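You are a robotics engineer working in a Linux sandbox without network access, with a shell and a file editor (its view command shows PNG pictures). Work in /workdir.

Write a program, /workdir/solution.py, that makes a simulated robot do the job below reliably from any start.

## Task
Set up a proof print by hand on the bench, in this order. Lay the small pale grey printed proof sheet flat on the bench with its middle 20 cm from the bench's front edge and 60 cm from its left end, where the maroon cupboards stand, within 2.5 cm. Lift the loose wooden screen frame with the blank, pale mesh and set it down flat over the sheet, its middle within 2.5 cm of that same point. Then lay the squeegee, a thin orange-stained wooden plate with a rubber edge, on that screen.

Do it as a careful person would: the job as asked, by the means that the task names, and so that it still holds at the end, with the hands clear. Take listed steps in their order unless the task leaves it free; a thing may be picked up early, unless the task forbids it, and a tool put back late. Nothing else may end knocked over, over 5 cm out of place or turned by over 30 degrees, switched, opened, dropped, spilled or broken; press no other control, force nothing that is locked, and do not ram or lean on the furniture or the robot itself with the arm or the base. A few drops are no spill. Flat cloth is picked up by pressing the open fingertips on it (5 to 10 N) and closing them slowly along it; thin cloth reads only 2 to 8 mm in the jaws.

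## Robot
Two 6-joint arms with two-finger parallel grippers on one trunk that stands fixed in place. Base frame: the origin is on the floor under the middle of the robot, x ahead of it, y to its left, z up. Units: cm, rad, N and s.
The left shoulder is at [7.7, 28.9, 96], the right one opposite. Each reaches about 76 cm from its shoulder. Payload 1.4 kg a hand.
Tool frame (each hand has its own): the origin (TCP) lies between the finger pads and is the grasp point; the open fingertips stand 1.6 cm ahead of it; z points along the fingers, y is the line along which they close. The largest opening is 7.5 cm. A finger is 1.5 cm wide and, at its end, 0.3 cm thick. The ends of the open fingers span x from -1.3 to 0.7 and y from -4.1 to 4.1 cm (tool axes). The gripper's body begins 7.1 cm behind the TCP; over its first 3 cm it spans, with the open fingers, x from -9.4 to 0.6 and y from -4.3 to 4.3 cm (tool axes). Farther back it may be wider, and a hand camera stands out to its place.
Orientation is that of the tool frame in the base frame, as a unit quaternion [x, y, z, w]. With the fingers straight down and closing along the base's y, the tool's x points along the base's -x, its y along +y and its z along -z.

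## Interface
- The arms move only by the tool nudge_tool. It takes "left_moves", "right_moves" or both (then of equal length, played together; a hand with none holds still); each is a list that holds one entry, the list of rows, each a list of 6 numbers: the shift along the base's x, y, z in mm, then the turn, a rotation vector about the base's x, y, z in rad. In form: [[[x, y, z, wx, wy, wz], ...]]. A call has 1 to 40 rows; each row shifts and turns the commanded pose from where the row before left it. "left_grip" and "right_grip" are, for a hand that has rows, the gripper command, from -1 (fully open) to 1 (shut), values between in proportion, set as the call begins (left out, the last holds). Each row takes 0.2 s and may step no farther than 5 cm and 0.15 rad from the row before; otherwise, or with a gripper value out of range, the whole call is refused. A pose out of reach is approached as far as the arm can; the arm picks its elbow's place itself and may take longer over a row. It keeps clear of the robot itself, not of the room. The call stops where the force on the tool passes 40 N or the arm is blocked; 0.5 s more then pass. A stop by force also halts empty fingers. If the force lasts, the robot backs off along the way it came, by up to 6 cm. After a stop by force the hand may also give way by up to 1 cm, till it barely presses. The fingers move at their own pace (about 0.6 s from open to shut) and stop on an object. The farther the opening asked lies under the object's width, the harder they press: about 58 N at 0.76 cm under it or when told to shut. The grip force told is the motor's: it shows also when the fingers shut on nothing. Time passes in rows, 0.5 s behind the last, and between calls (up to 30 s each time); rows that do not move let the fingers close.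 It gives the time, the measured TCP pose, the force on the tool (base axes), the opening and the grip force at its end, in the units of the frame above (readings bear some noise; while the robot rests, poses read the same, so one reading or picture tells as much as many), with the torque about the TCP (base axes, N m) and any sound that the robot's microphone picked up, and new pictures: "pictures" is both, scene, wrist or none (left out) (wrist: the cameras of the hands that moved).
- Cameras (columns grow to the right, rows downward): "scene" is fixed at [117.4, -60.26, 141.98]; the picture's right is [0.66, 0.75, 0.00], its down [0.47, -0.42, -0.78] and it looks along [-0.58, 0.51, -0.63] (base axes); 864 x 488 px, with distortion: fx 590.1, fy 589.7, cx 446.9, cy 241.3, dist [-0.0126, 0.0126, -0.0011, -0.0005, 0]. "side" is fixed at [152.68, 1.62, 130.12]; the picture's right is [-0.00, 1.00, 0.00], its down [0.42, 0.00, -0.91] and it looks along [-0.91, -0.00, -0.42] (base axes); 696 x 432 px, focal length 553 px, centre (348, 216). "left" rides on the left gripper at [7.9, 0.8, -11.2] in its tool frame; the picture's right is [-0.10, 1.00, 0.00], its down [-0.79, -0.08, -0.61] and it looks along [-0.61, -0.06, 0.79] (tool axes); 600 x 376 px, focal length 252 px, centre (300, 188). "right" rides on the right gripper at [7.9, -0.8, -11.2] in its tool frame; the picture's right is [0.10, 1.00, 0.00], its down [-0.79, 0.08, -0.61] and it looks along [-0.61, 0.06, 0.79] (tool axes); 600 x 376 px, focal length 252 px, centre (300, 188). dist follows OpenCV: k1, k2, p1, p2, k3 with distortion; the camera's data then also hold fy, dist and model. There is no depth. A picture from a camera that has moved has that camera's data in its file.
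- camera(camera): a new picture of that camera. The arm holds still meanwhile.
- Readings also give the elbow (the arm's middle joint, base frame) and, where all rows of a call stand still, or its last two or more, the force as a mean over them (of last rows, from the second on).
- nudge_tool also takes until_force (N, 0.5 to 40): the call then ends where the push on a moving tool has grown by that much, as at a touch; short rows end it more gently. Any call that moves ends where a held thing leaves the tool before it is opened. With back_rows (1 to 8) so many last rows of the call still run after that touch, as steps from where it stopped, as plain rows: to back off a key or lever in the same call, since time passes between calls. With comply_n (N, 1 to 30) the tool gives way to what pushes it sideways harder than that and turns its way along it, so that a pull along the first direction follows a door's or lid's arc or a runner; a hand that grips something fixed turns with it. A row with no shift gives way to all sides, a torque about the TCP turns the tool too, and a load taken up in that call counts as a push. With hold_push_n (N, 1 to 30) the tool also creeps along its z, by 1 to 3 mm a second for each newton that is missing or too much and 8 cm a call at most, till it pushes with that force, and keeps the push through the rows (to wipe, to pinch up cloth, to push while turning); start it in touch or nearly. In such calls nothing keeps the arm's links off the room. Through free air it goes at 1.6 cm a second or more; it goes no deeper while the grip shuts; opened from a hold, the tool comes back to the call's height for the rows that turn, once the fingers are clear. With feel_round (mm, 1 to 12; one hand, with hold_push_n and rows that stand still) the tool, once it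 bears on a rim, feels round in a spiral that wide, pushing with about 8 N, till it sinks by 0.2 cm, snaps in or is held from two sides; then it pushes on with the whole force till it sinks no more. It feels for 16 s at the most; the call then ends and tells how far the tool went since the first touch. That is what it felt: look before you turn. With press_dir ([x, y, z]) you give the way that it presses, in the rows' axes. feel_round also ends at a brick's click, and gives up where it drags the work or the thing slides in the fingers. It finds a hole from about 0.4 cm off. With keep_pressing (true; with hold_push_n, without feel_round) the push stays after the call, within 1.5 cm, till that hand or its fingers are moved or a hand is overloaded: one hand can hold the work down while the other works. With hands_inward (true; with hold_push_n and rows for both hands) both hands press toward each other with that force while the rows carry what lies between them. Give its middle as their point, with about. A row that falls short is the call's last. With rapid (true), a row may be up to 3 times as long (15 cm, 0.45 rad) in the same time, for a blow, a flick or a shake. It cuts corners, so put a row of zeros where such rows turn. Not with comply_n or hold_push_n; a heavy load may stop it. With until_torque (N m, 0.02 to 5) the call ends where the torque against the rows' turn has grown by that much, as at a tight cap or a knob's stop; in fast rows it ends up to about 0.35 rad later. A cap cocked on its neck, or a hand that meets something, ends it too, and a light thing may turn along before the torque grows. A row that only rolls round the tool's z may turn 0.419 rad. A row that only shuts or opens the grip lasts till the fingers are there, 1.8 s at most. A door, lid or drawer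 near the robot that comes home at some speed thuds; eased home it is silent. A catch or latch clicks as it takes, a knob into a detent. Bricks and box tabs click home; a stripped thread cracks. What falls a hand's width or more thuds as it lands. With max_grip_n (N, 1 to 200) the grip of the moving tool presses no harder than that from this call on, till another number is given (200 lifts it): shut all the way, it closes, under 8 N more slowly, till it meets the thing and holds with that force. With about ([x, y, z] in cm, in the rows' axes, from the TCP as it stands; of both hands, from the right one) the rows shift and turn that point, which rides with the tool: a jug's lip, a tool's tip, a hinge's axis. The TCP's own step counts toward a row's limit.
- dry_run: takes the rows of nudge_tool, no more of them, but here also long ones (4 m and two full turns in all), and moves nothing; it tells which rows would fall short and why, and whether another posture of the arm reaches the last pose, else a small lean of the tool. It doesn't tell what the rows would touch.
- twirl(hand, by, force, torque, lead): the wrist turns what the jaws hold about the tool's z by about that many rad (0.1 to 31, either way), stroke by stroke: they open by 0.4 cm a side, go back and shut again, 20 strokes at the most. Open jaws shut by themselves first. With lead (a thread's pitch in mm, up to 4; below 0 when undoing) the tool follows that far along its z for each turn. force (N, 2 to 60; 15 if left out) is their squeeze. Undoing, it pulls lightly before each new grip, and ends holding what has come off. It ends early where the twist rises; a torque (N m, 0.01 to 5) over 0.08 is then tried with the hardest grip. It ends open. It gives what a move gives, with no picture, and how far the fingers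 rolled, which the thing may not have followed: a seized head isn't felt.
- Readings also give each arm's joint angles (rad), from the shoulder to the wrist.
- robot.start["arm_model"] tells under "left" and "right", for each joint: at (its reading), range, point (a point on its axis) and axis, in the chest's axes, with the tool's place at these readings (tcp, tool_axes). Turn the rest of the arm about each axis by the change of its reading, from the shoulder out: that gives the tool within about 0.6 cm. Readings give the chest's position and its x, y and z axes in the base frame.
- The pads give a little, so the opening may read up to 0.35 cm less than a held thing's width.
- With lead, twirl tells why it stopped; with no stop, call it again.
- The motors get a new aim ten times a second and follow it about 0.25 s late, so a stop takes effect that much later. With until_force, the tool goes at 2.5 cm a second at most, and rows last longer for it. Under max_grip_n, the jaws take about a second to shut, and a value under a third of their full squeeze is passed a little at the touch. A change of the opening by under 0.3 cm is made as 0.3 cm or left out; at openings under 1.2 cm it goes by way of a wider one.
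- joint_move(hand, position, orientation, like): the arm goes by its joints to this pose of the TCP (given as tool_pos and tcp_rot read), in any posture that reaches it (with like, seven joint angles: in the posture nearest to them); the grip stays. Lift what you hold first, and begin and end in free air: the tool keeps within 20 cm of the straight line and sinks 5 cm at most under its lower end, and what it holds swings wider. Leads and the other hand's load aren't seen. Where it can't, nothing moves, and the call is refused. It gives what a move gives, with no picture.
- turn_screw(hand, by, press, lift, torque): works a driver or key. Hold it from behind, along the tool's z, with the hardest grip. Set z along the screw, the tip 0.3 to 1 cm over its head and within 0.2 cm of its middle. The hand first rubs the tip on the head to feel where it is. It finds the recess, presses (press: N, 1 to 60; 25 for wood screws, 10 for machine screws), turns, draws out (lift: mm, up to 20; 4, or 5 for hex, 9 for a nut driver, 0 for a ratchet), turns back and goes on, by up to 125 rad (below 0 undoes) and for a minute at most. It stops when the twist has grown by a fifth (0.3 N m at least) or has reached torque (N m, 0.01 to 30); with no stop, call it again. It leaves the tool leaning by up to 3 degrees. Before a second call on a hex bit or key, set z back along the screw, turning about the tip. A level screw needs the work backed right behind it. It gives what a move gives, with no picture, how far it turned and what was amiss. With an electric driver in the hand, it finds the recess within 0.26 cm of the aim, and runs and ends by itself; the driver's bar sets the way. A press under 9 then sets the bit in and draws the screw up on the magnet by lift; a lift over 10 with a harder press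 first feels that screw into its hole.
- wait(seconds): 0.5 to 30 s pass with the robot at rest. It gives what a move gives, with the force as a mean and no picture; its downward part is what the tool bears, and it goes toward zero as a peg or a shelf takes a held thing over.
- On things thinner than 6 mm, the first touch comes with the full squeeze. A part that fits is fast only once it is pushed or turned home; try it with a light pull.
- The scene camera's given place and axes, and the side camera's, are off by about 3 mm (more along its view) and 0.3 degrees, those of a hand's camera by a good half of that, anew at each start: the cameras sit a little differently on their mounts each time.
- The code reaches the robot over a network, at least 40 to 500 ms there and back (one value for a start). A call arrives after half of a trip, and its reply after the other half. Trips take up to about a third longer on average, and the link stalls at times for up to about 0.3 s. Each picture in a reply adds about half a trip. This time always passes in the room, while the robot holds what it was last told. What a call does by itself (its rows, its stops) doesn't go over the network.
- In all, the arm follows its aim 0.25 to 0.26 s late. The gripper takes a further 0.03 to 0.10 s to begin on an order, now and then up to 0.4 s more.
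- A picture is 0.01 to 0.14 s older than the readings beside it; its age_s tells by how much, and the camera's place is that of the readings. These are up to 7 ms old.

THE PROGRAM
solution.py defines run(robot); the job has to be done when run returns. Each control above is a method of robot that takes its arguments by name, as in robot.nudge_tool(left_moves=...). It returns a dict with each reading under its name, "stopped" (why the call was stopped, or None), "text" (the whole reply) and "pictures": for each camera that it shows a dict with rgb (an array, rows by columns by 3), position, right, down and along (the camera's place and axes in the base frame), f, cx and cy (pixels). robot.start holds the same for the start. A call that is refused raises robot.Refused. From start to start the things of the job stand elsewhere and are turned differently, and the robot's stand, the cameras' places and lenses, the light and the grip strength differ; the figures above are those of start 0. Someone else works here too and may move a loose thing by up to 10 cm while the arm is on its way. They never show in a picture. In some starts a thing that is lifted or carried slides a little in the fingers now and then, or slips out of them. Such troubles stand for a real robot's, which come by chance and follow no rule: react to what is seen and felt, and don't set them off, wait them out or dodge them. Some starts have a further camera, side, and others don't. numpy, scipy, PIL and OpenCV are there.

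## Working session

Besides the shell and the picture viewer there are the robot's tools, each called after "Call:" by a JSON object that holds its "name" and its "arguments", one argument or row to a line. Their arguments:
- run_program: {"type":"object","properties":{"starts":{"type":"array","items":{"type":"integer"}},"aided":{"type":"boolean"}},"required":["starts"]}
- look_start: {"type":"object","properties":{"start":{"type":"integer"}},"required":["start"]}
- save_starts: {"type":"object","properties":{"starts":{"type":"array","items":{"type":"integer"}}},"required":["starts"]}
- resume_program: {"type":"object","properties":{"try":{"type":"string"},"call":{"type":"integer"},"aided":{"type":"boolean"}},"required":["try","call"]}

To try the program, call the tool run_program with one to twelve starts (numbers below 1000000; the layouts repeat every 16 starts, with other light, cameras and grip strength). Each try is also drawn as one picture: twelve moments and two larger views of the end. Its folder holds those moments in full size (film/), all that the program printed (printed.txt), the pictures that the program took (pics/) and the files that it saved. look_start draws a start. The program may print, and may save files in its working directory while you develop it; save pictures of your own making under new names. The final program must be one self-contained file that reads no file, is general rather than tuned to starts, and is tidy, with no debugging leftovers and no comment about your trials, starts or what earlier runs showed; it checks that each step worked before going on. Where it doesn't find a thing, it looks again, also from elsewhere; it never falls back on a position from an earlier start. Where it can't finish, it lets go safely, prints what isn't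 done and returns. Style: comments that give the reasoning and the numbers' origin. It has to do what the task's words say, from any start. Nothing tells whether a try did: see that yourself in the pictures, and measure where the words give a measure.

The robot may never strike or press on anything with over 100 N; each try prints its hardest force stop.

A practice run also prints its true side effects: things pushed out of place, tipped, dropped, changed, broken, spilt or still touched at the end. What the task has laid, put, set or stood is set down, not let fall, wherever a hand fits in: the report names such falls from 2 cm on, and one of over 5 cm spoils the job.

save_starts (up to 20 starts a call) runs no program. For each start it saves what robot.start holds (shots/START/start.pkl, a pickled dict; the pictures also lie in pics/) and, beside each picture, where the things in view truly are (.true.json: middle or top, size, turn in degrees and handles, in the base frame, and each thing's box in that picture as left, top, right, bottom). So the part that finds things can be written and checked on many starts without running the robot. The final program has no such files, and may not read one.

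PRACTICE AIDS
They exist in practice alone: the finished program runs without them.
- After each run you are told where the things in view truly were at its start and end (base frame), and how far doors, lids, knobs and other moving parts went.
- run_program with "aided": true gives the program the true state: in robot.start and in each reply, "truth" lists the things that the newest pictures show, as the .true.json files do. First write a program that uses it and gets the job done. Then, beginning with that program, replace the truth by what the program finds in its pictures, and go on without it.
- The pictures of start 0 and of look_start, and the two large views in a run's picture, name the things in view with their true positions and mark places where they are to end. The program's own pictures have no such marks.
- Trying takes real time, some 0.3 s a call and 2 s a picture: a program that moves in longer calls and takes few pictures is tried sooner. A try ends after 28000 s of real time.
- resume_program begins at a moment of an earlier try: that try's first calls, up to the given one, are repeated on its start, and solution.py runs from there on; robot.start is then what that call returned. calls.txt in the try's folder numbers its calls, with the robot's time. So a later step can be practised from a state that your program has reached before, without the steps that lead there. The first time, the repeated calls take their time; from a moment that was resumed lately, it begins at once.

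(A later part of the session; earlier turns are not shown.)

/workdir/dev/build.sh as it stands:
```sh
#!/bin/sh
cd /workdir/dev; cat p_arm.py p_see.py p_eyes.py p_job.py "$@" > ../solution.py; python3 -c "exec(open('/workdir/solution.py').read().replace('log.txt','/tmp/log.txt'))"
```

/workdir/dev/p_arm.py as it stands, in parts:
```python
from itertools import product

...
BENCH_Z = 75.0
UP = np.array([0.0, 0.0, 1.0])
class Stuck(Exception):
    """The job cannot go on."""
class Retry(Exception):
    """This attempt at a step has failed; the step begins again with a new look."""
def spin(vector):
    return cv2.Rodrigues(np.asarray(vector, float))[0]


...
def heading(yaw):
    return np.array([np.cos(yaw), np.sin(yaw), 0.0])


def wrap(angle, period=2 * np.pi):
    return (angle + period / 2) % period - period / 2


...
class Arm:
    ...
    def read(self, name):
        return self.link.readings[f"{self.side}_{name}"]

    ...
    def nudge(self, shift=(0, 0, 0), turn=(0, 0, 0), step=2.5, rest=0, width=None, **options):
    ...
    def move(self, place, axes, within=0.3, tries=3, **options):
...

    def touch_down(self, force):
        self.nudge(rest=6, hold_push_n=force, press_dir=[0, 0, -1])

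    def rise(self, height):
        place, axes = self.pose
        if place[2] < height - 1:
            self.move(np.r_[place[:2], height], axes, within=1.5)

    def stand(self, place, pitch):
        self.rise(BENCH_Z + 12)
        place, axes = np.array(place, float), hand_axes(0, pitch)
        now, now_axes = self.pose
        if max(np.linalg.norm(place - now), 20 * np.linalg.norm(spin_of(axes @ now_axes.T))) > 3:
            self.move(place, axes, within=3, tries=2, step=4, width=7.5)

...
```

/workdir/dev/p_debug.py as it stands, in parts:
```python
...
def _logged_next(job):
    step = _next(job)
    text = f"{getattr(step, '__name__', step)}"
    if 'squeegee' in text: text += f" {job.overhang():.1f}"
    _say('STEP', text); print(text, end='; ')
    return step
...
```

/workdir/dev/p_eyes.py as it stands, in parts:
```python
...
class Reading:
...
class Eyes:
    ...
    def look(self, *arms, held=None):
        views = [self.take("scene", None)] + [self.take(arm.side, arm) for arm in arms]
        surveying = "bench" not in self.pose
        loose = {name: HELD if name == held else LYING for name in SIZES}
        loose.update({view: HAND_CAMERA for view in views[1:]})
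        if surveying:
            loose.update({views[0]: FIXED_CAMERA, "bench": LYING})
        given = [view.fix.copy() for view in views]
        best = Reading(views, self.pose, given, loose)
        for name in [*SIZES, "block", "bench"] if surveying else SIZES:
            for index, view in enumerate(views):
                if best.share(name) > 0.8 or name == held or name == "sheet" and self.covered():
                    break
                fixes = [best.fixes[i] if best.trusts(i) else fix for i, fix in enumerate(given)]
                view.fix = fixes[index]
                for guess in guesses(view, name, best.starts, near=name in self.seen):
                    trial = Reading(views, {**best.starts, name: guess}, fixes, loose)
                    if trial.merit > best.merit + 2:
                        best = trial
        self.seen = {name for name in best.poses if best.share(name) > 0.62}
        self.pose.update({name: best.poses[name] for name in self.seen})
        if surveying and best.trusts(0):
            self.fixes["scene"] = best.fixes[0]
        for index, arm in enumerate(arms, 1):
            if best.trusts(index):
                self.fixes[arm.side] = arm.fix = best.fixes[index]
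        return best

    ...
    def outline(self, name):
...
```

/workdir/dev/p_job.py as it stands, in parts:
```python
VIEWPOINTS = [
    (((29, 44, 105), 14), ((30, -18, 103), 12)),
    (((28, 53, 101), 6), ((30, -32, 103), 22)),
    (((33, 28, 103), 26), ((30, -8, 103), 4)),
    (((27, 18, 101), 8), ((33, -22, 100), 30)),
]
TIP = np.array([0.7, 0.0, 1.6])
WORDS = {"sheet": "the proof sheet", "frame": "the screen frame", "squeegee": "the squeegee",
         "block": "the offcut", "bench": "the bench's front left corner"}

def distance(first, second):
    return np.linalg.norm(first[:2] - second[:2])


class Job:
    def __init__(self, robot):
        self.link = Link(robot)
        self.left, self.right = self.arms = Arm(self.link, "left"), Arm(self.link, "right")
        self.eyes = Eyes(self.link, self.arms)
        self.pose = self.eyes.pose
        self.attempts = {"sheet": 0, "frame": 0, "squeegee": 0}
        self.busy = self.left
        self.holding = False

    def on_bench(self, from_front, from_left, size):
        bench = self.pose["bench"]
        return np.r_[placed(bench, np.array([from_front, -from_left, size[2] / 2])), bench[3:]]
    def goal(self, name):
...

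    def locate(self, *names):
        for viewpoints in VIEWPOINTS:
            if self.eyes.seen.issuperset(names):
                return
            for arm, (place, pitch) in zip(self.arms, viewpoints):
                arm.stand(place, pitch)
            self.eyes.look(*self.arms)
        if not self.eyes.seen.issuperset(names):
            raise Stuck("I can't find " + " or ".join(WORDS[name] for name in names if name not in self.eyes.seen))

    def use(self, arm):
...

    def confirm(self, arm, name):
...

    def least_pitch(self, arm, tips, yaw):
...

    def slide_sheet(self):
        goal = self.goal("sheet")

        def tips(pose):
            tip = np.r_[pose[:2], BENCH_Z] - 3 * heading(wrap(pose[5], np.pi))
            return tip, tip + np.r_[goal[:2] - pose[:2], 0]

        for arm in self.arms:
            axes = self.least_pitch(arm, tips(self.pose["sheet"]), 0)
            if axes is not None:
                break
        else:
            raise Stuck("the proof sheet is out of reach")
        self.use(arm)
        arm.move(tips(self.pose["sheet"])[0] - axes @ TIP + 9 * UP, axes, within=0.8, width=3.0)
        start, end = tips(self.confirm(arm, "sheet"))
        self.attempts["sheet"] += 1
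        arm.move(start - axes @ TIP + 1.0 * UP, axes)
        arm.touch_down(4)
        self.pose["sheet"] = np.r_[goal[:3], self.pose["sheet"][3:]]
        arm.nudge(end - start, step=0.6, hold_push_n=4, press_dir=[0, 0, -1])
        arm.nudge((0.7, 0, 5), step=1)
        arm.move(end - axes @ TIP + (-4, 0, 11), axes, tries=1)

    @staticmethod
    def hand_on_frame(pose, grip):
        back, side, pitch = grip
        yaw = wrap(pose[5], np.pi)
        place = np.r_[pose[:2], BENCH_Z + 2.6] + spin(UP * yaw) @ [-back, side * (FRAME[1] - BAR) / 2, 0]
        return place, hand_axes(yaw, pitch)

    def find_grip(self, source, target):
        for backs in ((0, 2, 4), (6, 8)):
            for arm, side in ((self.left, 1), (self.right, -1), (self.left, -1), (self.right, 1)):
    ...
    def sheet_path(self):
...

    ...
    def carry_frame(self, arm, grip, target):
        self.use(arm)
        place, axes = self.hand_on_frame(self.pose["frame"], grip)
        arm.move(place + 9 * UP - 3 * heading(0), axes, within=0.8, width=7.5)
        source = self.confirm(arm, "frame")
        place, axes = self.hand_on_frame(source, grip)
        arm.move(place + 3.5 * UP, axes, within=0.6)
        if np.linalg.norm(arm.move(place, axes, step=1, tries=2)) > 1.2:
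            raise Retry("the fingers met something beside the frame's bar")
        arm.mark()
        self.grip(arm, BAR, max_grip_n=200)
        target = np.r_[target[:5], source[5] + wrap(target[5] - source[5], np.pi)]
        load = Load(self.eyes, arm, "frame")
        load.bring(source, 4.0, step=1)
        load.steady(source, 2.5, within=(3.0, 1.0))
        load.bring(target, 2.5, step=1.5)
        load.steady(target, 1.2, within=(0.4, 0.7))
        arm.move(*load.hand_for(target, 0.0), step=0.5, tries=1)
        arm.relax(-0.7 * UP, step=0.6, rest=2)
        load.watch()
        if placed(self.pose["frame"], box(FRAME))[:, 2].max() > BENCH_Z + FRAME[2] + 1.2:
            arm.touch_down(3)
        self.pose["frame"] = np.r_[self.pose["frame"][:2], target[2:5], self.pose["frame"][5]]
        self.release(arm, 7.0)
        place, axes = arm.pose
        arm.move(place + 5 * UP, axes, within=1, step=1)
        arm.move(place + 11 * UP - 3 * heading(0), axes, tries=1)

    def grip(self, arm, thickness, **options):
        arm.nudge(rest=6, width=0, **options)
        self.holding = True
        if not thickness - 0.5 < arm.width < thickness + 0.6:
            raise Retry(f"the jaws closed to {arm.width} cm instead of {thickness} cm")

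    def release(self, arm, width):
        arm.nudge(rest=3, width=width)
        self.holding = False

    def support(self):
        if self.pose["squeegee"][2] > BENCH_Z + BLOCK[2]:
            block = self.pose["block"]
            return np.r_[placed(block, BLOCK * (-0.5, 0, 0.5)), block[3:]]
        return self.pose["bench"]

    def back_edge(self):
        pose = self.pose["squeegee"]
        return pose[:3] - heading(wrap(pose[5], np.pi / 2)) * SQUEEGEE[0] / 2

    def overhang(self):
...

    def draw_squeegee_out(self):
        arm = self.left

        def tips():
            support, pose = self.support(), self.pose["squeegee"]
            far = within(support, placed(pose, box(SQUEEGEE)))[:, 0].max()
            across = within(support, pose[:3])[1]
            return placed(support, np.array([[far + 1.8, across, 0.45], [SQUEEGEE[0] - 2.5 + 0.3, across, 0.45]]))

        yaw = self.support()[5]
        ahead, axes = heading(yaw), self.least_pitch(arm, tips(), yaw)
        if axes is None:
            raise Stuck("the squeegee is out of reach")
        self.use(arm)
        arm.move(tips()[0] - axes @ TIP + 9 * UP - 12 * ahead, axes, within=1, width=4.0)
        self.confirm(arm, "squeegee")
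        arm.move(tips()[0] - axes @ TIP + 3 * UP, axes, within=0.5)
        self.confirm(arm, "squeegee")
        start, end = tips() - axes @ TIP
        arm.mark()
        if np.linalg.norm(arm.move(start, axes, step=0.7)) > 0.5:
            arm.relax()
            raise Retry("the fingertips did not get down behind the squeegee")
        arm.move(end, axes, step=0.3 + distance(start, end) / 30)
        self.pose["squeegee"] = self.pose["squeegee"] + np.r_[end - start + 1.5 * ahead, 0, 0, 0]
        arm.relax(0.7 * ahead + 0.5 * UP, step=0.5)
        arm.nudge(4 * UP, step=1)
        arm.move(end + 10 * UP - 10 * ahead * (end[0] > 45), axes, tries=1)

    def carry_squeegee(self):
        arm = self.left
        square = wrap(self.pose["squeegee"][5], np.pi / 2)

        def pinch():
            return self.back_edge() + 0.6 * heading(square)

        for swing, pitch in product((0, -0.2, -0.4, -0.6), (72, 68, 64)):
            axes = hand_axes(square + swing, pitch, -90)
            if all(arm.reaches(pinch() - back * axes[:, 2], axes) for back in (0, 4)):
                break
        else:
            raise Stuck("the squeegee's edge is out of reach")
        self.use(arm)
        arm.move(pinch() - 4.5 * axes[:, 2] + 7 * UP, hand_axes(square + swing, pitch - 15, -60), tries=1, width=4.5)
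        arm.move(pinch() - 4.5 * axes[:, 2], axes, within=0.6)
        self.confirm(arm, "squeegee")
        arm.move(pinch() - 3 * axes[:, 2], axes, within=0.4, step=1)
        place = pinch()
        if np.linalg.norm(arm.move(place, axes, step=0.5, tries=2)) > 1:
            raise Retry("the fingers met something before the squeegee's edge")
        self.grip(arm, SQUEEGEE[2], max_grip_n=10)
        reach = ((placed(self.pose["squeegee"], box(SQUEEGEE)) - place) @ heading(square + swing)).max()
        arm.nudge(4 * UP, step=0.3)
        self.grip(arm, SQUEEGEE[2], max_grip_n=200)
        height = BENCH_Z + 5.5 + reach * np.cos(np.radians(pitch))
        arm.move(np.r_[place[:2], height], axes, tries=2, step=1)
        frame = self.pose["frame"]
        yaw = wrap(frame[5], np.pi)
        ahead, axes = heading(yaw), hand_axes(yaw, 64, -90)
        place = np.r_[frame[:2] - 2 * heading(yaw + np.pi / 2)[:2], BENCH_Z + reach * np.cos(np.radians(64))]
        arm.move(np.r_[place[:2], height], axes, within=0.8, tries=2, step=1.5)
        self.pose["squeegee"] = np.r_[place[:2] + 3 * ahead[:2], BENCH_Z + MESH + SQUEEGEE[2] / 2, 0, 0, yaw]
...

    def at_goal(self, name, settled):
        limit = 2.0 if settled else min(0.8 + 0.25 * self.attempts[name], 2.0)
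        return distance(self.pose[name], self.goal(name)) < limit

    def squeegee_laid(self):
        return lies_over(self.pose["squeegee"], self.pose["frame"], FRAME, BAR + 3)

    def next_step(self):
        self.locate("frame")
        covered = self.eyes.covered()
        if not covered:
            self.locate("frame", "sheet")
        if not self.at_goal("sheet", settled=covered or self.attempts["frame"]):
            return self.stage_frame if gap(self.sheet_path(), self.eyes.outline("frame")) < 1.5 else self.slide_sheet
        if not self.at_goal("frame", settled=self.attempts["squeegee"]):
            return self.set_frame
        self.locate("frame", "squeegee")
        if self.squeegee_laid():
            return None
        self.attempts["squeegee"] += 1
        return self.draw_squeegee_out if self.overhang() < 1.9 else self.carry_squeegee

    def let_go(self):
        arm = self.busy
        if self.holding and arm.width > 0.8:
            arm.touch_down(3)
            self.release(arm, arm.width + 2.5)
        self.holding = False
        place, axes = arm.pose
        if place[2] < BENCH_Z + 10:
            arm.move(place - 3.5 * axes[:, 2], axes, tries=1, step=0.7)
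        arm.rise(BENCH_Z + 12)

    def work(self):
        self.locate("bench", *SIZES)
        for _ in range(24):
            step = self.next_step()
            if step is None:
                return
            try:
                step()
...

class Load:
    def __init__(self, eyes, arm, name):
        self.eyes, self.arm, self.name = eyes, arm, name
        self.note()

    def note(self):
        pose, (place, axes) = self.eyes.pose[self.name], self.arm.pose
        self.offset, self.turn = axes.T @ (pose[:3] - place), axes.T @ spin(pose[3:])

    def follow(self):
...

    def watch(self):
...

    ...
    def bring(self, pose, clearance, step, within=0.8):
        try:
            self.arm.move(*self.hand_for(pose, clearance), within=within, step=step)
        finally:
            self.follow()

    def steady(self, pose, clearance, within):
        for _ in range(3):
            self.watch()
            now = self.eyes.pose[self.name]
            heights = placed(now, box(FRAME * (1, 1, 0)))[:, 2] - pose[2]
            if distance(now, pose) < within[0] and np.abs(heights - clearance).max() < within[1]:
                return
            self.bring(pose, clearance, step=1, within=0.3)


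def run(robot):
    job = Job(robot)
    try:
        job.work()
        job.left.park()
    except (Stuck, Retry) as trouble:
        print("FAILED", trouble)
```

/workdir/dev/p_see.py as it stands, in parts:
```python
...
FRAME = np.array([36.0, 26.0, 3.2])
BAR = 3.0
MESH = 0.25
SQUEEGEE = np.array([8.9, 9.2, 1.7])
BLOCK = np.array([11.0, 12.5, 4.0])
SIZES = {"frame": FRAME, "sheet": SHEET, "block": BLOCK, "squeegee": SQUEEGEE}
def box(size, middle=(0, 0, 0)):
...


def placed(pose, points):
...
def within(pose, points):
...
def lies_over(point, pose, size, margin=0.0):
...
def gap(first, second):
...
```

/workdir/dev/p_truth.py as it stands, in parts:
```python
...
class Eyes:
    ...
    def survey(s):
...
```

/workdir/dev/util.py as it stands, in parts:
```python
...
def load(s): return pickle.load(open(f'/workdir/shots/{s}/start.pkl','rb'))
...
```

```bash
cd /workdir/dev && cp p_job.py p_job_v1.py && python3 - <<'EOF'
s=open('p_job.py').read()

old=s[s.index("    def slide_sheet(self):"):s.index("    @staticmethod\n    def hand_on_frame")]
new='''    def slide(self, name, target, back):
        def tips(pose):
            tip = pose[:3] + SIZES[name][2] / 2 * UP - back * heading(wrap(pose[5], np.pi))
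            return tip, tip + np.r_[target[:2] - pose[:2], 0]

        for arm in self.arms:
            axes = self.least_pitch(arm, tips(self.pose[name]), 0)
            if axes is not None:
                break
        else:
            raise Stuck(f"{WORDS[name]} is out of reach")
        self.use(arm)
        arm.move(tips(self.pose[name])[0] - axes @ TIP + 9 * UP, axes, within=0.8, width=3.0)
        pose = self.confirm(arm, name)
        start, end = tips(pose)
        self.attempts[name] += 1
        arm.move(start - axes @ TIP + (1 + 2 * tilt(pose)) * UP, axes)
        arm.touch_down(4)
        self.pose[name] = np.r_[target[:3], 0, 0, pose[5]]
        arm.nudge((end - start) * (1 + 0.4 / max(distance(start, end), 0.4)), step=0.6, hold_push_n=4, press_dir=[0, 0, -1])
        arm.nudge((0.4, 0, 5), step=1)
        arm.move(end - axes @ TIP + (-4, 0, 11), axes, tries=1)

    def slide_sheet(self):
        self.slide("sheet", self.goal("sheet"), back=3)

'''
s=s.replace(old,new)

old=s[s.index("        load.bring(source, 4.0, step=1)"):s.index("        load.steady(target, 1.2")]
new='''        load.bring(source, 4.0, step=1)
        load.steady(source, 3.0, within=(3.0, 1.0))
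        for station in np.linspace(source, target, int(distance(source, target) / 13) + 2)[1:]:
            load.bring(station, 3.0, step=1.5)
            load.watch()
'''
s=s.replace(old,new)
s=s.replace('''        self.pose["frame"] = np.r_[self.pose["frame"][:2], target[2:5], self.pose["frame"][5]]
''','')
old=s[s.index("    def steady(self"):s.index("def run(robot)")]
new='''    def steady(self, pose, clearance, within):
        for _ in range(3):
            now = self.eyes.pose[self.name]
            heights = placed(now, box(FRAME * (1, 1, 0)))[:, 2] - pose[2]
            if distance(now, pose) < within[0] and np.abs(heights - clearance).max() < within[1]:
                return
            self.bring(pose, clearance, step=1, within=0.3)


'''
s=s.replace(old,new)
s=s.replace('''        finally:
            self.follow()
''','''        finally:
            self.follow()
        self.watch()
''').replace('''            load.bring(station, 3.0, step=1.5)
            load.watch()
''','''            load.bring(station, 3.0, step=1.5)
''')

old=s[s.index("    def grip(self"):s.index("    def release")]
new='''    def grip(self, arm, thickness, force=200, slack=0.6):
        arm.nudge(rest=6, width=0, max_grip_n=force)
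        self.holding = True
        if not thickness - 0.5 < arm.width < thickness + slack:
            raise Retry(f"the jaws closed to {arm.width} cm instead of {thickness} cm")

'''
s=s.replace(old,new).replace("self.grip(arm, BAR, max_grip_n=200)","self.grip(arm, BAR)")
s=s.replace("self.grip(arm, SQUEEGEE[2], max_grip_n=10)","self.grip(arm, SQUEEGEE[2], force=10, slack=1.6)").replace("self.grip(arm, SQUEEGEE[2], max_grip_n=200)","self.grip(arm, SQUEEGEE[2])")

old=s[s.index("    def back_edge"):s.index("    def draw_squeegee_out")]
new='''    def inset(self):
        return within(self.support(), self.pose["squeegee"][:3])[0]

    def squeegee_onto_mesh(self):
        frame = self.pose["frame"]
        self.slide("squeegee", np.r_[frame[:2], BENCH_Z + MESH + SQUEEGEE[2] / 2], back=0)

    def squeegee_into_the_open(self):
        bench = self.pose["bench"]
        (x, y, _), (block_x, block_y, _) = (within(bench, self.pose[name][:3]) for name in ("squeegee", "block"))
        if x > block_x + BLOCK[0] / 2 and abs(y - block_y) < 11:
            target = self.on_bench(x, -block_y - 13, SQUEEGEE)
        else:
            target = self.on_bench(6, min(-y, 60 - FRAME[1] / 2 - 9), SQUEEGEE)
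        self.slide("squeegee", target, back=0)

'''
s=s.replace(old,new)
s=s.replace('''        if np.linalg.norm(arm.move(start, axes, step=0.7)) > 0.5:''','''        self.attempts["squeegee"] += 1
        if arm.move(start, axes, step=0.7)[2] < -0.5:''')
s=s.replace('''        square = wrap(self.pose["squeegee"][5], np.pi / 2)

        def pinch():
            return self.back_edge() + 0.6 * heading(square)
''','''        square = self.support()[5]

        def pinch():
            return self.pose["squeegee"][:3] - (SQUEEGEE[0] / 2 - 0.6) * heading(square)
''')
s=s.replace("product((0, -0.2, -0.4, -0.6), (72, 68, 64))","product((0, -0.2, -0.4, -0.6, -0.8), (72, 68, 64))")
s=s.replace('''        arm.nudge(4 * UP, step=0.3)
''','''        self.attempts["squeegee"] += 1
        arm.nudge(4 * UP, step=0.3)
''')

old=s[s.index("    def at_goal"):s.index("class Load")]
new='''    def at_goal(self, name, settled):
        limit = 1.8 if settled else min(0.8 + 0.25 * self.attempts[name], 1.8)
        return distance(self.pose[name], self.goal(name)) < limit

    def next_step(self):
        self.locate(*(name for name in WORDS if name not in self.pose), "frame")
        self.to_do = STEPS
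        covered = self.eyes.covered()
        if not covered:
            self.locate("frame", "sheet")
        if not self.at_goal("sheet", settled=covered or self.attempts["frame"]):
            return self.stage_frame if gap(self.sheet_path(), self.eyes.outline("frame")) < 1.5 else self.slide_sheet
        self.to_do = STEPS[1:]
        if not self.at_goal("frame", settled=self.attempts["squeegee"]):
            return self.set_frame
        self.to_do = STEPS[2:]
        self.locate("frame", "squeegee")
        squeegee, frame, block = (self.pose[name] for name in ("squeegee", "frame", "block"))
        raised = squeegee[2] - SQUEEGEE[2] / 2 - BENCH_Z
        if lies_over(squeegee, frame, FRAME):
            return None if raised < 0.9 and lies_over(squeegee, frame, FRAME, BAR + 3) else self.squeegee_onto_mesh
        if raised > FRAME[2] - 0.3:
            if not lies_over(squeegee, block, BLOCK):
                return self.squeegee_onto_mesh
        elif raised > 0.6 or self.inset() > 8 or gap(self.eyes.outline("squeegee"), self.eyes.outline("frame")) < 1:
            return self.squeegee_into_the_open
        return self.draw_squeegee_out if self.inset() > 2.55 else self.carry_squeegee

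    def let_go(self):
        arm = self.busy
        with suppress(Retry):
            if self.holding and arm.width > 0.8:
                arm.touch_down(3, rows=16)
        with suppress(Retry):
            if self.holding:
                self.release(arm, arm.width + 2.5)
            place, axes = arm.pose
            if place[2] < BENCH_Z + 10:
                arm.move(place - 3.5 * axes[:, 2], axes, tries=1, step=0.7)
        with suppress(Retry):
            arm.rise(BENCH_Z + 12)

    def work(self):
        checked = False
        for _ in range(24):
            try:
                step = self.next_step()
                if step is None and checked:
                    return
                checked = step is None
                if checked:
                    self.survey(VIEWPOINTS[0])
                    continue
                step()
            except Retry as trouble:
                print(f"Trying again, because {trouble}.")
                checked = False
                self.let_go()
            self.eyes.look(self.busy)
        raise Stuck("too many attempts have failed")


'''
s=s.replace(old,new)
old=s[s.index("    def locate"):s.index("    def use")]
new='''    def survey(self, viewpoints):
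        for arm, (place, pitch) in zip(self.arms, viewpoints):
            arm.stand(place, pitch)
        self.eyes.look(*self.arms)

    def locate(self, *names):
        for viewpoints in VIEWPOINTS:
            if not self.eyes.seen.issuperset(names):
                self.survey(viewpoints)
        if not self.eyes.seen.issuperset(names):
            raise Stuck("I can't find " + " or ".join(WORDS[name] for name in names if name not in self.eyes.seen))

'''
s=s.replace(old,new)
s=s.replace('''        self.holding = False

    def on_bench''','''        self.holding = False
        self.to_do = STEPS

    def on_bench''')
s=s.replace('''

def distance(first''','''STEPS = ["laying the proof sheet", "setting the screen frame over it", "laying the squeegee on the screen"]


def tilt(pose):
    return np.arccos(np.clip(spin(pose[3:])[2, 2], -1, 1))


def distance(first''',1)
s=s.replace('''        if self.pose["squeegee"][2] > BENCH_Z + BLOCK[2]:''','''        if self.pose["squeegee"][2] > BENCH_Z + FRAME[2]:''')
old=s[s.index("def run(robot)"):]
new='''def run(robot):
    job = Job(robot)
    try:
        job.work()
    except (Stuck, robot.Refused) as trouble:
        with suppress(robot.Refused):
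            job.let_go()
        print(f"Stopped, because {trouble}. Not done: {'; '.join(job.to_do)}.")
'''
s=s.replace(old,new)
open('p_job.py','w').write(s)

s=open('p_arm.py').read()
s=s.replace("from itertools import product","from contextlib import suppress\nfrom itertools import product")
s=s.replace('''    def touch_down(self, force):
        self.nudge(rest=6,''','''    def touch_down(self, force, rows=6):
        self.nudge(rest=rows,''')
open('p_arm.py','w').write(s)

s=open('p_eyes.py').read()
s=s.replace('''        best = Reading(views, self.pose, given, loose)
''','''        if "frame" in self.pose and held != "frame":
            self.pose["frame"] = np.r_[self.pose["frame"][:2], BENCH_Z + FRAME[2] / 2, 0, 0, self.pose["frame"][5]]
        best = Reading(views, self.pose, given, loose)
''')
open('p_eyes.py','w').write(s)
s=open('p_debug.py').read()
s=s.replace("job.overhang()","job.inset()")
open('p_debug.py','w').write(s)
EOF
cat > p_drop.py <<'EOF'

_plain = Arm.nudge
_drop = dict(done=False)
def _dropping(arm, shift=(0, 0, 0), turn=(0, 0, 0), **o):
    shift = np.asarray(shift, float)
    if not _drop['done'] and arm.side == 'left' and 1.2 < arm.width < 2.3 and shift[1] < -12:
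        _drop['done'] = True
        seed = int(abs(arm.link.robot.start['left_tool_pos'][0]) * 100)
        f = 0.12 + 0.62 * np.random.default_rng(seed).random()
        print(f'[drop at {f:.2f}]', end=' ')
        _plain(arm, shift * f, np.asarray(turn) * f, **o)
        _plain(arm, (-5, 0, 1), step=2.4, width=6.0)
        _plain(arm, rest=3, width=0)
        raise Retry('induced drop')
    return _plain(arm, shift, turn, **o)
Arm.nudge = _dropping
EOF
./build.sh p_debug.py p_drop.py; sed -n '/def carry_frame/,/def grip/p' p_job.py
```

```text
    def carry_frame(self, arm, grip, target):
        self.use(arm)
        place, axes = self.hand_on_frame(self.pose["frame"], grip)
        arm.move(place + 9 * UP - 3 * heading(0), axes, within=0.8, width=7.5)
        source = self.confirm(arm, "frame")
        place, axes = self.hand_on_frame(source, grip)
        arm.move(place + 3.5 * UP, axes, within=0.6)
        if np.linalg.norm(arm.move(place, axes, step=1, tries=2)) > 1.2:
            raise Retry("the fingers met something beside the frame's bar")
        arm.mark()
        self.grip(arm, BAR)
        target = np.r_[target[:5], source[5] + wrap(target[5] - source[5], np.pi)]
        load = Load(self.eyes, arm, "frame")
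        load.bring(source, 4.0, step=1)
        load.steady(source, 3.0, within=(3.0, 1.0))
        for station in np.linspace(source, target, int(distance(source, target) / 13) + 2)[1:]:
            load.bring(station, 3.0, step=1.5)
        load.steady(target, 1.2, within=(0.4, 0.7))
        arm.move(*load.hand_for(target, 0.0), step=0.5, tries=1)
        arm.relax(-0.7 * UP, step=0.6, rest=2)
        load.watch()
        if placed(self.pose["frame"], box(FRAME))[:, 2].max() > BENCH_Z + FRAME[2] + 1.2:
            arm.touch_down(3)
        self.release(arm, 7.0)
        place, axes = arm.pose
        arm.move(place + 5 * UP, axes, within=1, step=1)
        arm.move(place + 11 * UP - 3 * heading(0), axes, tries=1)

    def grip(self, arm, thickness, force=200, slack=0.6):
```

Call:
{"name": "run_program", "arguments": {
  "starts": [3,5,7,8,10,13,14,15],
  "aided": true
}}

```text
start 3: the program ran to its end; ended at 207 s after 194 calls; force stops 0; side effects: none; picture: runs/012_start3/film.png
truly, at the start (base frame, cm): proof sheet middle [50.0, 26.0, 75.1], its own corners [[42.5, 29.5, 75.0], [43.6, 20.8, 75.0], [57.5, 22.5, 75.0], [56.4, 31.2, 75.0]], 100% lying open; front bench strip top [52.5, 12.0, 75.0], turned -90.0 degrees; blank spare screen middle [55.8, -25.1, 76.6], turned 0.0 degrees; stained squeegee middle [55.9, 40.0, 79.8], turned -90.0 degrees
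truly, at the end (base frame, cm): proof sheet middle [59.9, 16.7, 75.0], its own corners [[52.4, 20.2, 75.0], [53.4, 11.5, 75.0], [67.3, 13.1, 75.0], [66.4, 21.8, 75.0]], 100% lying open; front bench strip top [52.5, 12.0, 75.0], turned -90.0 degrees; blank spare screen middle [59.5, 16.2, 76.6], turned 0.0 degrees; stained squeegee middle [56.4, 23.1, 77.8], turned -88.0 degrees; wooden offcut middle [53.9, 40.7, 77.0], turned -91.0 degrees
truly, parts that move: left bench drawer slides from 0 (shut) to 320 (open) mm: 0 at the start, 0 to 0 on the way, 0 at the end; press lamp switch turns from -12 (shut) to 12 (open) degrees: -12 at the start, -12 to -12 on the way, -12 at the end
slide_sheet; slide_sheet; set_frame; set_frame; draw_squeegee_out 3.4; Trying again, because the squeegee is not where it was.
draw_squeegee_out 6.5; draw_squeegee_out 5.0; carry_squeegee 1.9; [drop at 0.64] Trying again, because induced drop.
squeegee_onto_mesh 15.2; Trying again, because the squeegee is not where it was.
Stopped, because I can't find the squeegee. Not done: laying the squeegee on the screen.

start 5: the program ran to its end; ended at 394 s after 356 calls; force stops 0; side effects: none; picture: runs/012_start5/film.png
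truly, at the start (base frame, cm): proof sheet middle [50.0, 21.0, 75.1], its own corners [[42.5, 24.5, 75.0], [43.6, 15.8, 75.0], [57.5, 17.5, 75.0], [56.4, 26.2, 75.0]], 100% lying open; front bench strip top [52.5, 7.0, 75.0], turned -90.0 degrees; blank spare screen middle [55.6, -26.2, 76.6], turned 0.0 degrees; stained squeegee middle [55.9, 35.0, 79.8], turned -90.0 degrees; wooden offcut middle [58.0, 36.0, 77.0], turned -90.0 degrees; left bench drawer middle [57.5, 18.5, 59.6], slid to 0.0 (shut 0.0, open 32.0)
truly, at the end (base frame, cm): proof sheet middle [60.0, 11.3, 75.0], its own corners [[52.5, 14.8, 75.0], [53.5, 6.1, 75.0], [67.5, 7.7, 75.0], [66.4, 16.5, 75.0]], 100% lying open; front bench strip top [52.5, 7.0, 75.0], turned -90.0 degrees; blank spare screen middle [59.7, 11.5, 76.6], turned 0.0 degrees; stained squeegee middle [54.5, 28.1, 79.6], turned -87.0 degrees; wooden offcut middle [57.9, 36.0, 77.0], turned -90.0 degrees; left bench drawer middle [57.5, 18.5, 59.6], slid to 0.0 (shut 0.0, open 32.0)
truly, parts that move: left bench drawer slides from 0 (shut) to 320 (open) mm: 0 at the start, 0 to 0 on the way, 0 at the end; press lamp switch turns from -12 (shut) to 12 (open) degrees: -12 at the start, -12 to -12 on the way, -12 at the end
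slide_sheet; set_frame; Trying again, because the right arm was stopped: stopped in row 6 (right hand): the held thing left the tool; the commanded pose is now the measured one.
set_frame; set_frame; Trying again, because the screen frame slipped out of the fingers.
set_frame; draw_squeegee_out 3.5; carry_squeegee 1.9; [drop at 0.25] Trying again, because induced drop.
squeegee_onto_mesh 2.0; Trying again, because the squeegee is not where it was.
squeegee_onto_mesh 2.0; Trying again, because the squeegee is not where it was.
squeegee_onto_mesh 2.0; Trying again, because the squeegee is not where it was.
squeegee_onto_mesh 2.0; Trying again, because the squeegee is not where it was.
squeegee_onto_mesh 2.0; Trying again, because the squeegee is not where it was.
squeegee_onto_mesh 2.0; Trying again, because the squeegee is not where it was.
squeegee_onto_mesh 2.0; Trying again, because the squeegee is not where it was.
squeegee_onto_mesh 2.0; Trying again, because the squeegee is not where it was.
squeegee_onto_mesh 2.0; Trying again, because the squeegee is not where it was.
squeegee_onto_mesh 2.0; Trying again, because the squeegee is not where it was.
squeegee_onto_mesh 2.0; Trying again, because the squeegee is not where it was.
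squeegee_onto_mesh 2.0; Trying again, because the squeegee is not where it was.
squeegee_onto_mesh 2.0; Trying again, because the squeegee is not where it was.
squeegee_onto_mesh 2.0; Trying again, because the squeegee is not where it was.
squeegee_onto_mesh 2.0; Trying again, because the squeegee is not where it was.
squeegee_onto_mesh 2.0; Trying again, because the squeegee is not where it was.
squeegee_onto_mesh 2.0; Trying again, because the squeegee is not where it was.
Stopped, because too many attempts have failed. Not done: laying the squeegee on the screen.

start 7: the program ran to its end; ended at 213 s after 204 calls; force stops 0; side effects: none; picture: runs/012_start7/film.png
truly, at the start (base frame, cm): proof sheet middle [45.0, 26.0, 75.1], its own corners [[37.5, 29.5, 75.0], [38.6, 20.8, 75.0], [52.5, 22.5, 75.0], [51.4, 31.2, 75.0]], 100% lying open; front bench strip top [47.5, 12.0, 75.0], turned -90.0 degrees; blank spare screen middle [47.9, -16.9, 76.6], turned 0.0 degrees; stained squeegee middle [50.9, 40.0, 79.8], turned -90.0 degrees; wooden offcut middle [53.0, 41.0, 77.0], turned -90.0 degrees; left bench drawer middle [52.5, 23.5, 59.6], slid to 0.0 (shut 0.0, open 32.0); rubber band middle [58.2, -47.5, 75.2]
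truly, at the end (base frame, cm): proof sheet middle [55.2, 16.5, 75.0], its own corners [[47.7, 19.9, 75.0], [48.9, 11.1, 75.0], [62.8, 13.1, 75.0], [61.5, 21.8, 75.0]], 100% lying open; front bench strip top [47.5, 12.0, 75.0], turned -90.0 degrees; blank spare screen middle [54.7, 16.4, 76.6], turned 0.0 degrees; stained squeegee middle [41.5, 36.6, 77.7], turned -42.0 degrees; wooden offcut middle [52.4, 41.0, 77.0], turned -90.0 degrees; rubber band middle [58.2, -47.5, 75.2]
truly, parts that move: left bench drawer slides from 0 (shut) to 320 (open) mm: 0 at the start, 0 to 0 on the way, 0 at the end
slide_sheet; set_frame; draw_squeegee_out 3.4; Trying again, because the squeegee is not where it was.
draw_squeegee_out 6.6; carry_squeegee 2.0; [drop at 0.33] Trying again, because induced drop.
squeegee_into_the_open 18.5; Trying again, because the squeegee is not where it was.
squeegee_into_the_open 10.8; Trying again, because the squeegee is not where it was.
squeegee_into_the_open 18.3; Trying again, because the squeegee is not where it was.
squeegee_into_the_open 18.3; squeegee_into_the_open 10.1; Stopped, because I can't find the squeegee. Not done: laying the squeegee on the screen.

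start 8: the program ran to its end; ended at 227 s after 173 calls; force stops 0; side effects: none; picture: runs/012_start8/film.png
truly, at the start (base frame, cm): proof sheet middle [50.0, 26.0, 75.1], its own corners [[42.5, 29.5, 75.0], [43.6, 20.8, 75.0], [57.5, 22.5, 75.0], [56.4, 31.2, 75.0]], 100% lying open; front bench strip top [52.5, 12.0, 75.0], turned -90.0 degrees; blank spare screen middle [58.7, -24.2, 76.6], turned 0.0 degrees; stained squeegee middle [55.9, 40.0, 79.8], turned -90.0 degrees; wooden offcut middle [58.0, 41.0, 77.0], turned -90.0 degrees; left bench drawer middle [57.5, 23.5, 59.6], slid to 0.0 (shut 0.0, open 32.0); rubber band middle [63.2, -47.4, 75.2]
truly, at the end (base frame, cm): proof sheet middle [60.8, 16.3, 75.0], its own corners [[53.3, 19.8, 75.0], [54.4, 11.1, 75.0], [68.3, 12.8, 75.0], [67.2, 21.6, 75.0]], 100% lying open; front bench strip top [52.5, 12.0, 75.0], turned -90.0 degrees; blank spare screen middle [59.9, 16.6, 76.6], turned 0.0 degrees; stained squeegee middle [59.7, 22.8, 77.7], turned -90.0 degrees; wooden offcut middle [57.9, 41.0, 77.0], turned -90.0 degrees
truly, parts that move: left bench drawer slides from 0 (shut) to 320 (open) mm: 0 at the start, 0 to 0 on the way, 0 at the end; press lamp switch turns from -12 (shut) to 12 (open) degrees: -12 at the start, -12 to -12 on the way, -12 at the end
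slide_sheet; set_frame; set_frame; draw_squeegee_out 3.3; carry_squeegee 1.6; [drop at 0.27] Trying again, because induced drop.
squeegee_onto_mesh 2.8; squeegee_onto_mesh 16.8; None; None;

start 10: the program ran to its end; ended at 148 s after 119 calls; force stops 0; side effects: none; picture: runs/012_start10/film.png
truly, at the start (base frame, cm): proof sheet middle [45.0, 26.0, 75.1], its own corners [[37.5, 29.5, 75.0], [38.6, 20.8, 75.0], [52.5, 22.5, 75.0], [51.4, 31.2, 75.0]], 100% lying open; front bench strip top [47.5, 12.0, 75.0], turned -90.0 degrees; blank spare screen middle [54.0, -25.0, 76.6], turned 0.0 degrees; stained squeegee middle [50.9, 40.0, 79.8], turned -90.0 degrees; rubber band middle [58.2, -47.5, 75.2]; wooden offcut middle [53.0, 41.0, 77.0], turned -90.0 degrees; rubber band middle [59.9, -50.1, 75.1]
truly, at the end (base frame, cm): proof sheet middle [55.2, 16.1, 75.0], its own corners [[47.7, 19.6, 75.0], [48.8, 10.8, 75.0], [62.7, 12.6, 75.0], [61.6, 21.3, 75.0]], 100% lying open; front bench strip top [47.5, 12.0, 75.0], turned -90.0 degrees; blank spare screen middle [54.8, 15.7, 76.6], turned 0.0 degrees; stained squeegee middle [48.7, 32.9, 78.5], turned -90.0 degrees; wooden offcut middle [52.9, 41.0, 77.0], turned -90.0 degrees; rubber band middle [58.2, -47.5, 75.2]
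truly, parts that move: left bench drawer slides from 0 (shut) to 320 (open) mm: 0 at the start, 0 to 0 on the way, 0 at the end; press lamp switch turns from -12 (shut) to 12 (open) degrees: -12 at the start, -12 to -12 on the way, -12 at the end
slide_sheet; set_frame; draw_squeegee_out 3.5; carry_squeegee 1.4; [drop at 0.18] Trying again, because induced drop.
Stopped, because I can't find the squeegee. Not done: laying the squeegee on the screen.

start 13: the program ran to its end; ended at 124 s after 111 calls; force stops 0; side effects: none; picture: runs/012_start13/film.png
truly, at the start (base frame, cm): proof sheet middle [45.0, 31.0, 75.1], its own corners [[37.5, 34.5, 75.0], [38.6, 25.8, 75.0], [52.5, 27.5, 75.0], [51.4, 36.2, 75.0]], 100% lying open; front bench strip top [47.5, 17.0, 75.0], turned -90.0 degrees; blank spare screen middle [59.9, -1.5, 76.6], turned 0.0 degrees; stained squeegee middle [50.9, 45.0, 79.8], turned -90.0 degrees; wooden offcut middle [53.0, 46.0, 77.0], turned -90.0 degrees; left bench drawer middle [52.5, 28.5, 59.6], slid to 0.0 (shut 0.0, open 32.0)
truly, at the end (base frame, cm): proof sheet middle [55.3, 21.3, 75.0], its own corners [[47.8, 24.8, 75.0], [48.8, 16.1, 75.0], [62.8, 17.7, 75.0], [61.7, 26.5, 75.0]], 100% lying open; front bench strip top [47.5, 17.0, 75.0], turned -90.0 degrees; blank spare screen middle [54.9, 21.0, 76.6], turned 0.0 degrees; stained squeegee middle [48.3, 38.1, 78.6], turned -90.0 degrees; rubber band middle [58.2, -42.5, 75.2]; rubber band middle [59.9, -45.1, 75.1]; rubber band middle [55.0, -51.9, 75.2]
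truly, parts that move: left bench drawer slides from 0 (shut) to 320 (open) mm: 0 at the start, 0 to 0 on the way, 0 at the end
slide_sheet; set_frame; draw_squeegee_out 3.4; carry_squeegee 1.3; [drop at 0.19] Trying again, because induced drop.
Stopped, because I can't find the squeegee. Not done: laying the squeegee on the screen.

start 14: the program ran to its end; ended at 179 s after 124 calls; force stops 0; side effects: none; picture: runs/012_start14/film.png
truly, at the start (base frame, cm): proof sheet middle [45.0, 26.0, 75.1], its own corners [[37.5, 29.5, 75.0], [38.6, 20.8, 75.0], [52.5, 22.5, 75.0], [51.4, 31.2, 75.0]], 100% lying open; front bench strip top [47.5, 12.0, 75.0], turned -90.0 degrees; blank spare screen middle [60.9, -17.6, 76.6], turned 0.0 degrees; stained squeegee middle [50.9, 40.0, 79.8], turned -90.0 degrees; wooden offcut middle [53.0, 41.0, 77.0], turned -90.0 degrees; left bench drawer middle [52.5, 23.5, 59.6], slid to 0.0 (shut 0.0, open 32.0)
truly, at the end (base frame, cm): proof sheet middle [55.1, 16.0, 75.0], its own corners [[47.6, 19.6, 75.0], [48.7, 10.8, 75.0], [62.6, 12.5, 75.0], [61.5, 21.3, 75.0]], 100% lying open; front bench strip top [47.5, 12.0, 75.0], turned -90.0 degrees; blank spare screen middle [54.9, 15.7, 76.6], turned 0.0 degrees; stained squeegee middle [57.6, 13.0, 76.1], turned -90.0 degrees; wooden offcut middle [53.0, 41.0, 77.0], turned -90.0 degrees
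truly, parts that move: left bench drawer slides from 0 (shut) to 320 (open) mm: 0 at the start, 0 to 0 on the way, 0 at the end; press lamp switch turns from -12 (shut) to 12 (open) degrees: -12 at the start, -12 to -12 on the way, -12 at the end
slide_sheet; set_frame; draw_squeegee_out 3.6; carry_squeegee 2.0; [drop at 0.14] Trying again, because induced drop.
carry_squeegee 1.5; None; None;

start 15: the program ran to its end; ended at 220 s after 211 calls; force stops 2, the hardest at 40 N; side effects: none; picture: runs/012_start15/film.png
truly, at the start (base frame, cm): proof sheet middle [50.0, 21.0, 75.1], its own corners [[42.5, 24.5, 75.0], [43.6, 15.8, 75.0], [57.5, 17.5, 75.0], [56.4, 26.2, 75.0]], 100% lying open; front bench strip top [52.5, 7.0, 75.0], turned -90.0 degrees; blank spare screen middle [62.0, -26.1, 76.6], turned 0.0 degrees; stained squeegee middle [55.9, 35.0, 79.8], turned -90.0 degrees; wooden offcut middle [58.0, 36.0, 77.0], turned -90.0 degrees
truly, at the end (base frame, cm): proof sheet middle [60.8, 11.2, 75.0], its own corners [[53.3, 14.7, 75.0], [54.4, 6.0, 75.0], [68.3, 7.7, 75.0], [67.2, 16.4, 75.0]], 100% lying open; front bench strip top [52.5, 7.0, 75.0], turned -90.0 degrees; blank spare screen middle [59.7, 11.1, 76.6], turned 0.0 degrees; stained squeegee middle [48.9, 29.0, 78.5], turned -56.0 degrees; wooden offcut middle [58.0, 36.0, 77.0], turned -90.0 degrees
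truly, parts that move: left bench drawer slides from 0 (shut) to 320 (open) mm: 0 at the start, 0 to 0 on the way, 0 at the end; press lamp switch turns from -12 (shut) to 12 (open) degrees: -12 at the start, -12 to -12 on the way, -12 at the end
slide_sheet; set_frame; set_frame; draw_squeegee_out 3.5; carry_squeegee 1.8; [drop at 0.37] Trying again, because induced drop.
squeegee_into_the_open 17.6; Trying again, because the squeegee is not where it was.
squeegee_into_the_open 14.9; Trying again, because the squeegee is not where it was.
squeegee_into_the_open 16.8; Trying again, because the left arm was stopped: stopped in row 4 (left hand): the force on the tool passed its limit at 40 N (the readings are from after the stop); the commanded pose is now the measured one.
squeegee_into_the_open 16.8; Trying again, because the left arm was stopped: stopped in row 4 (left hand): the force on the tool passed its limit at 40 N (the readings are from after the stop); the commanded pose is now the measured one.
squeegee_into_the_open 16.8; Stopped, because I can't find the squeegee. Not done: laying the squeegee on the screen.
```

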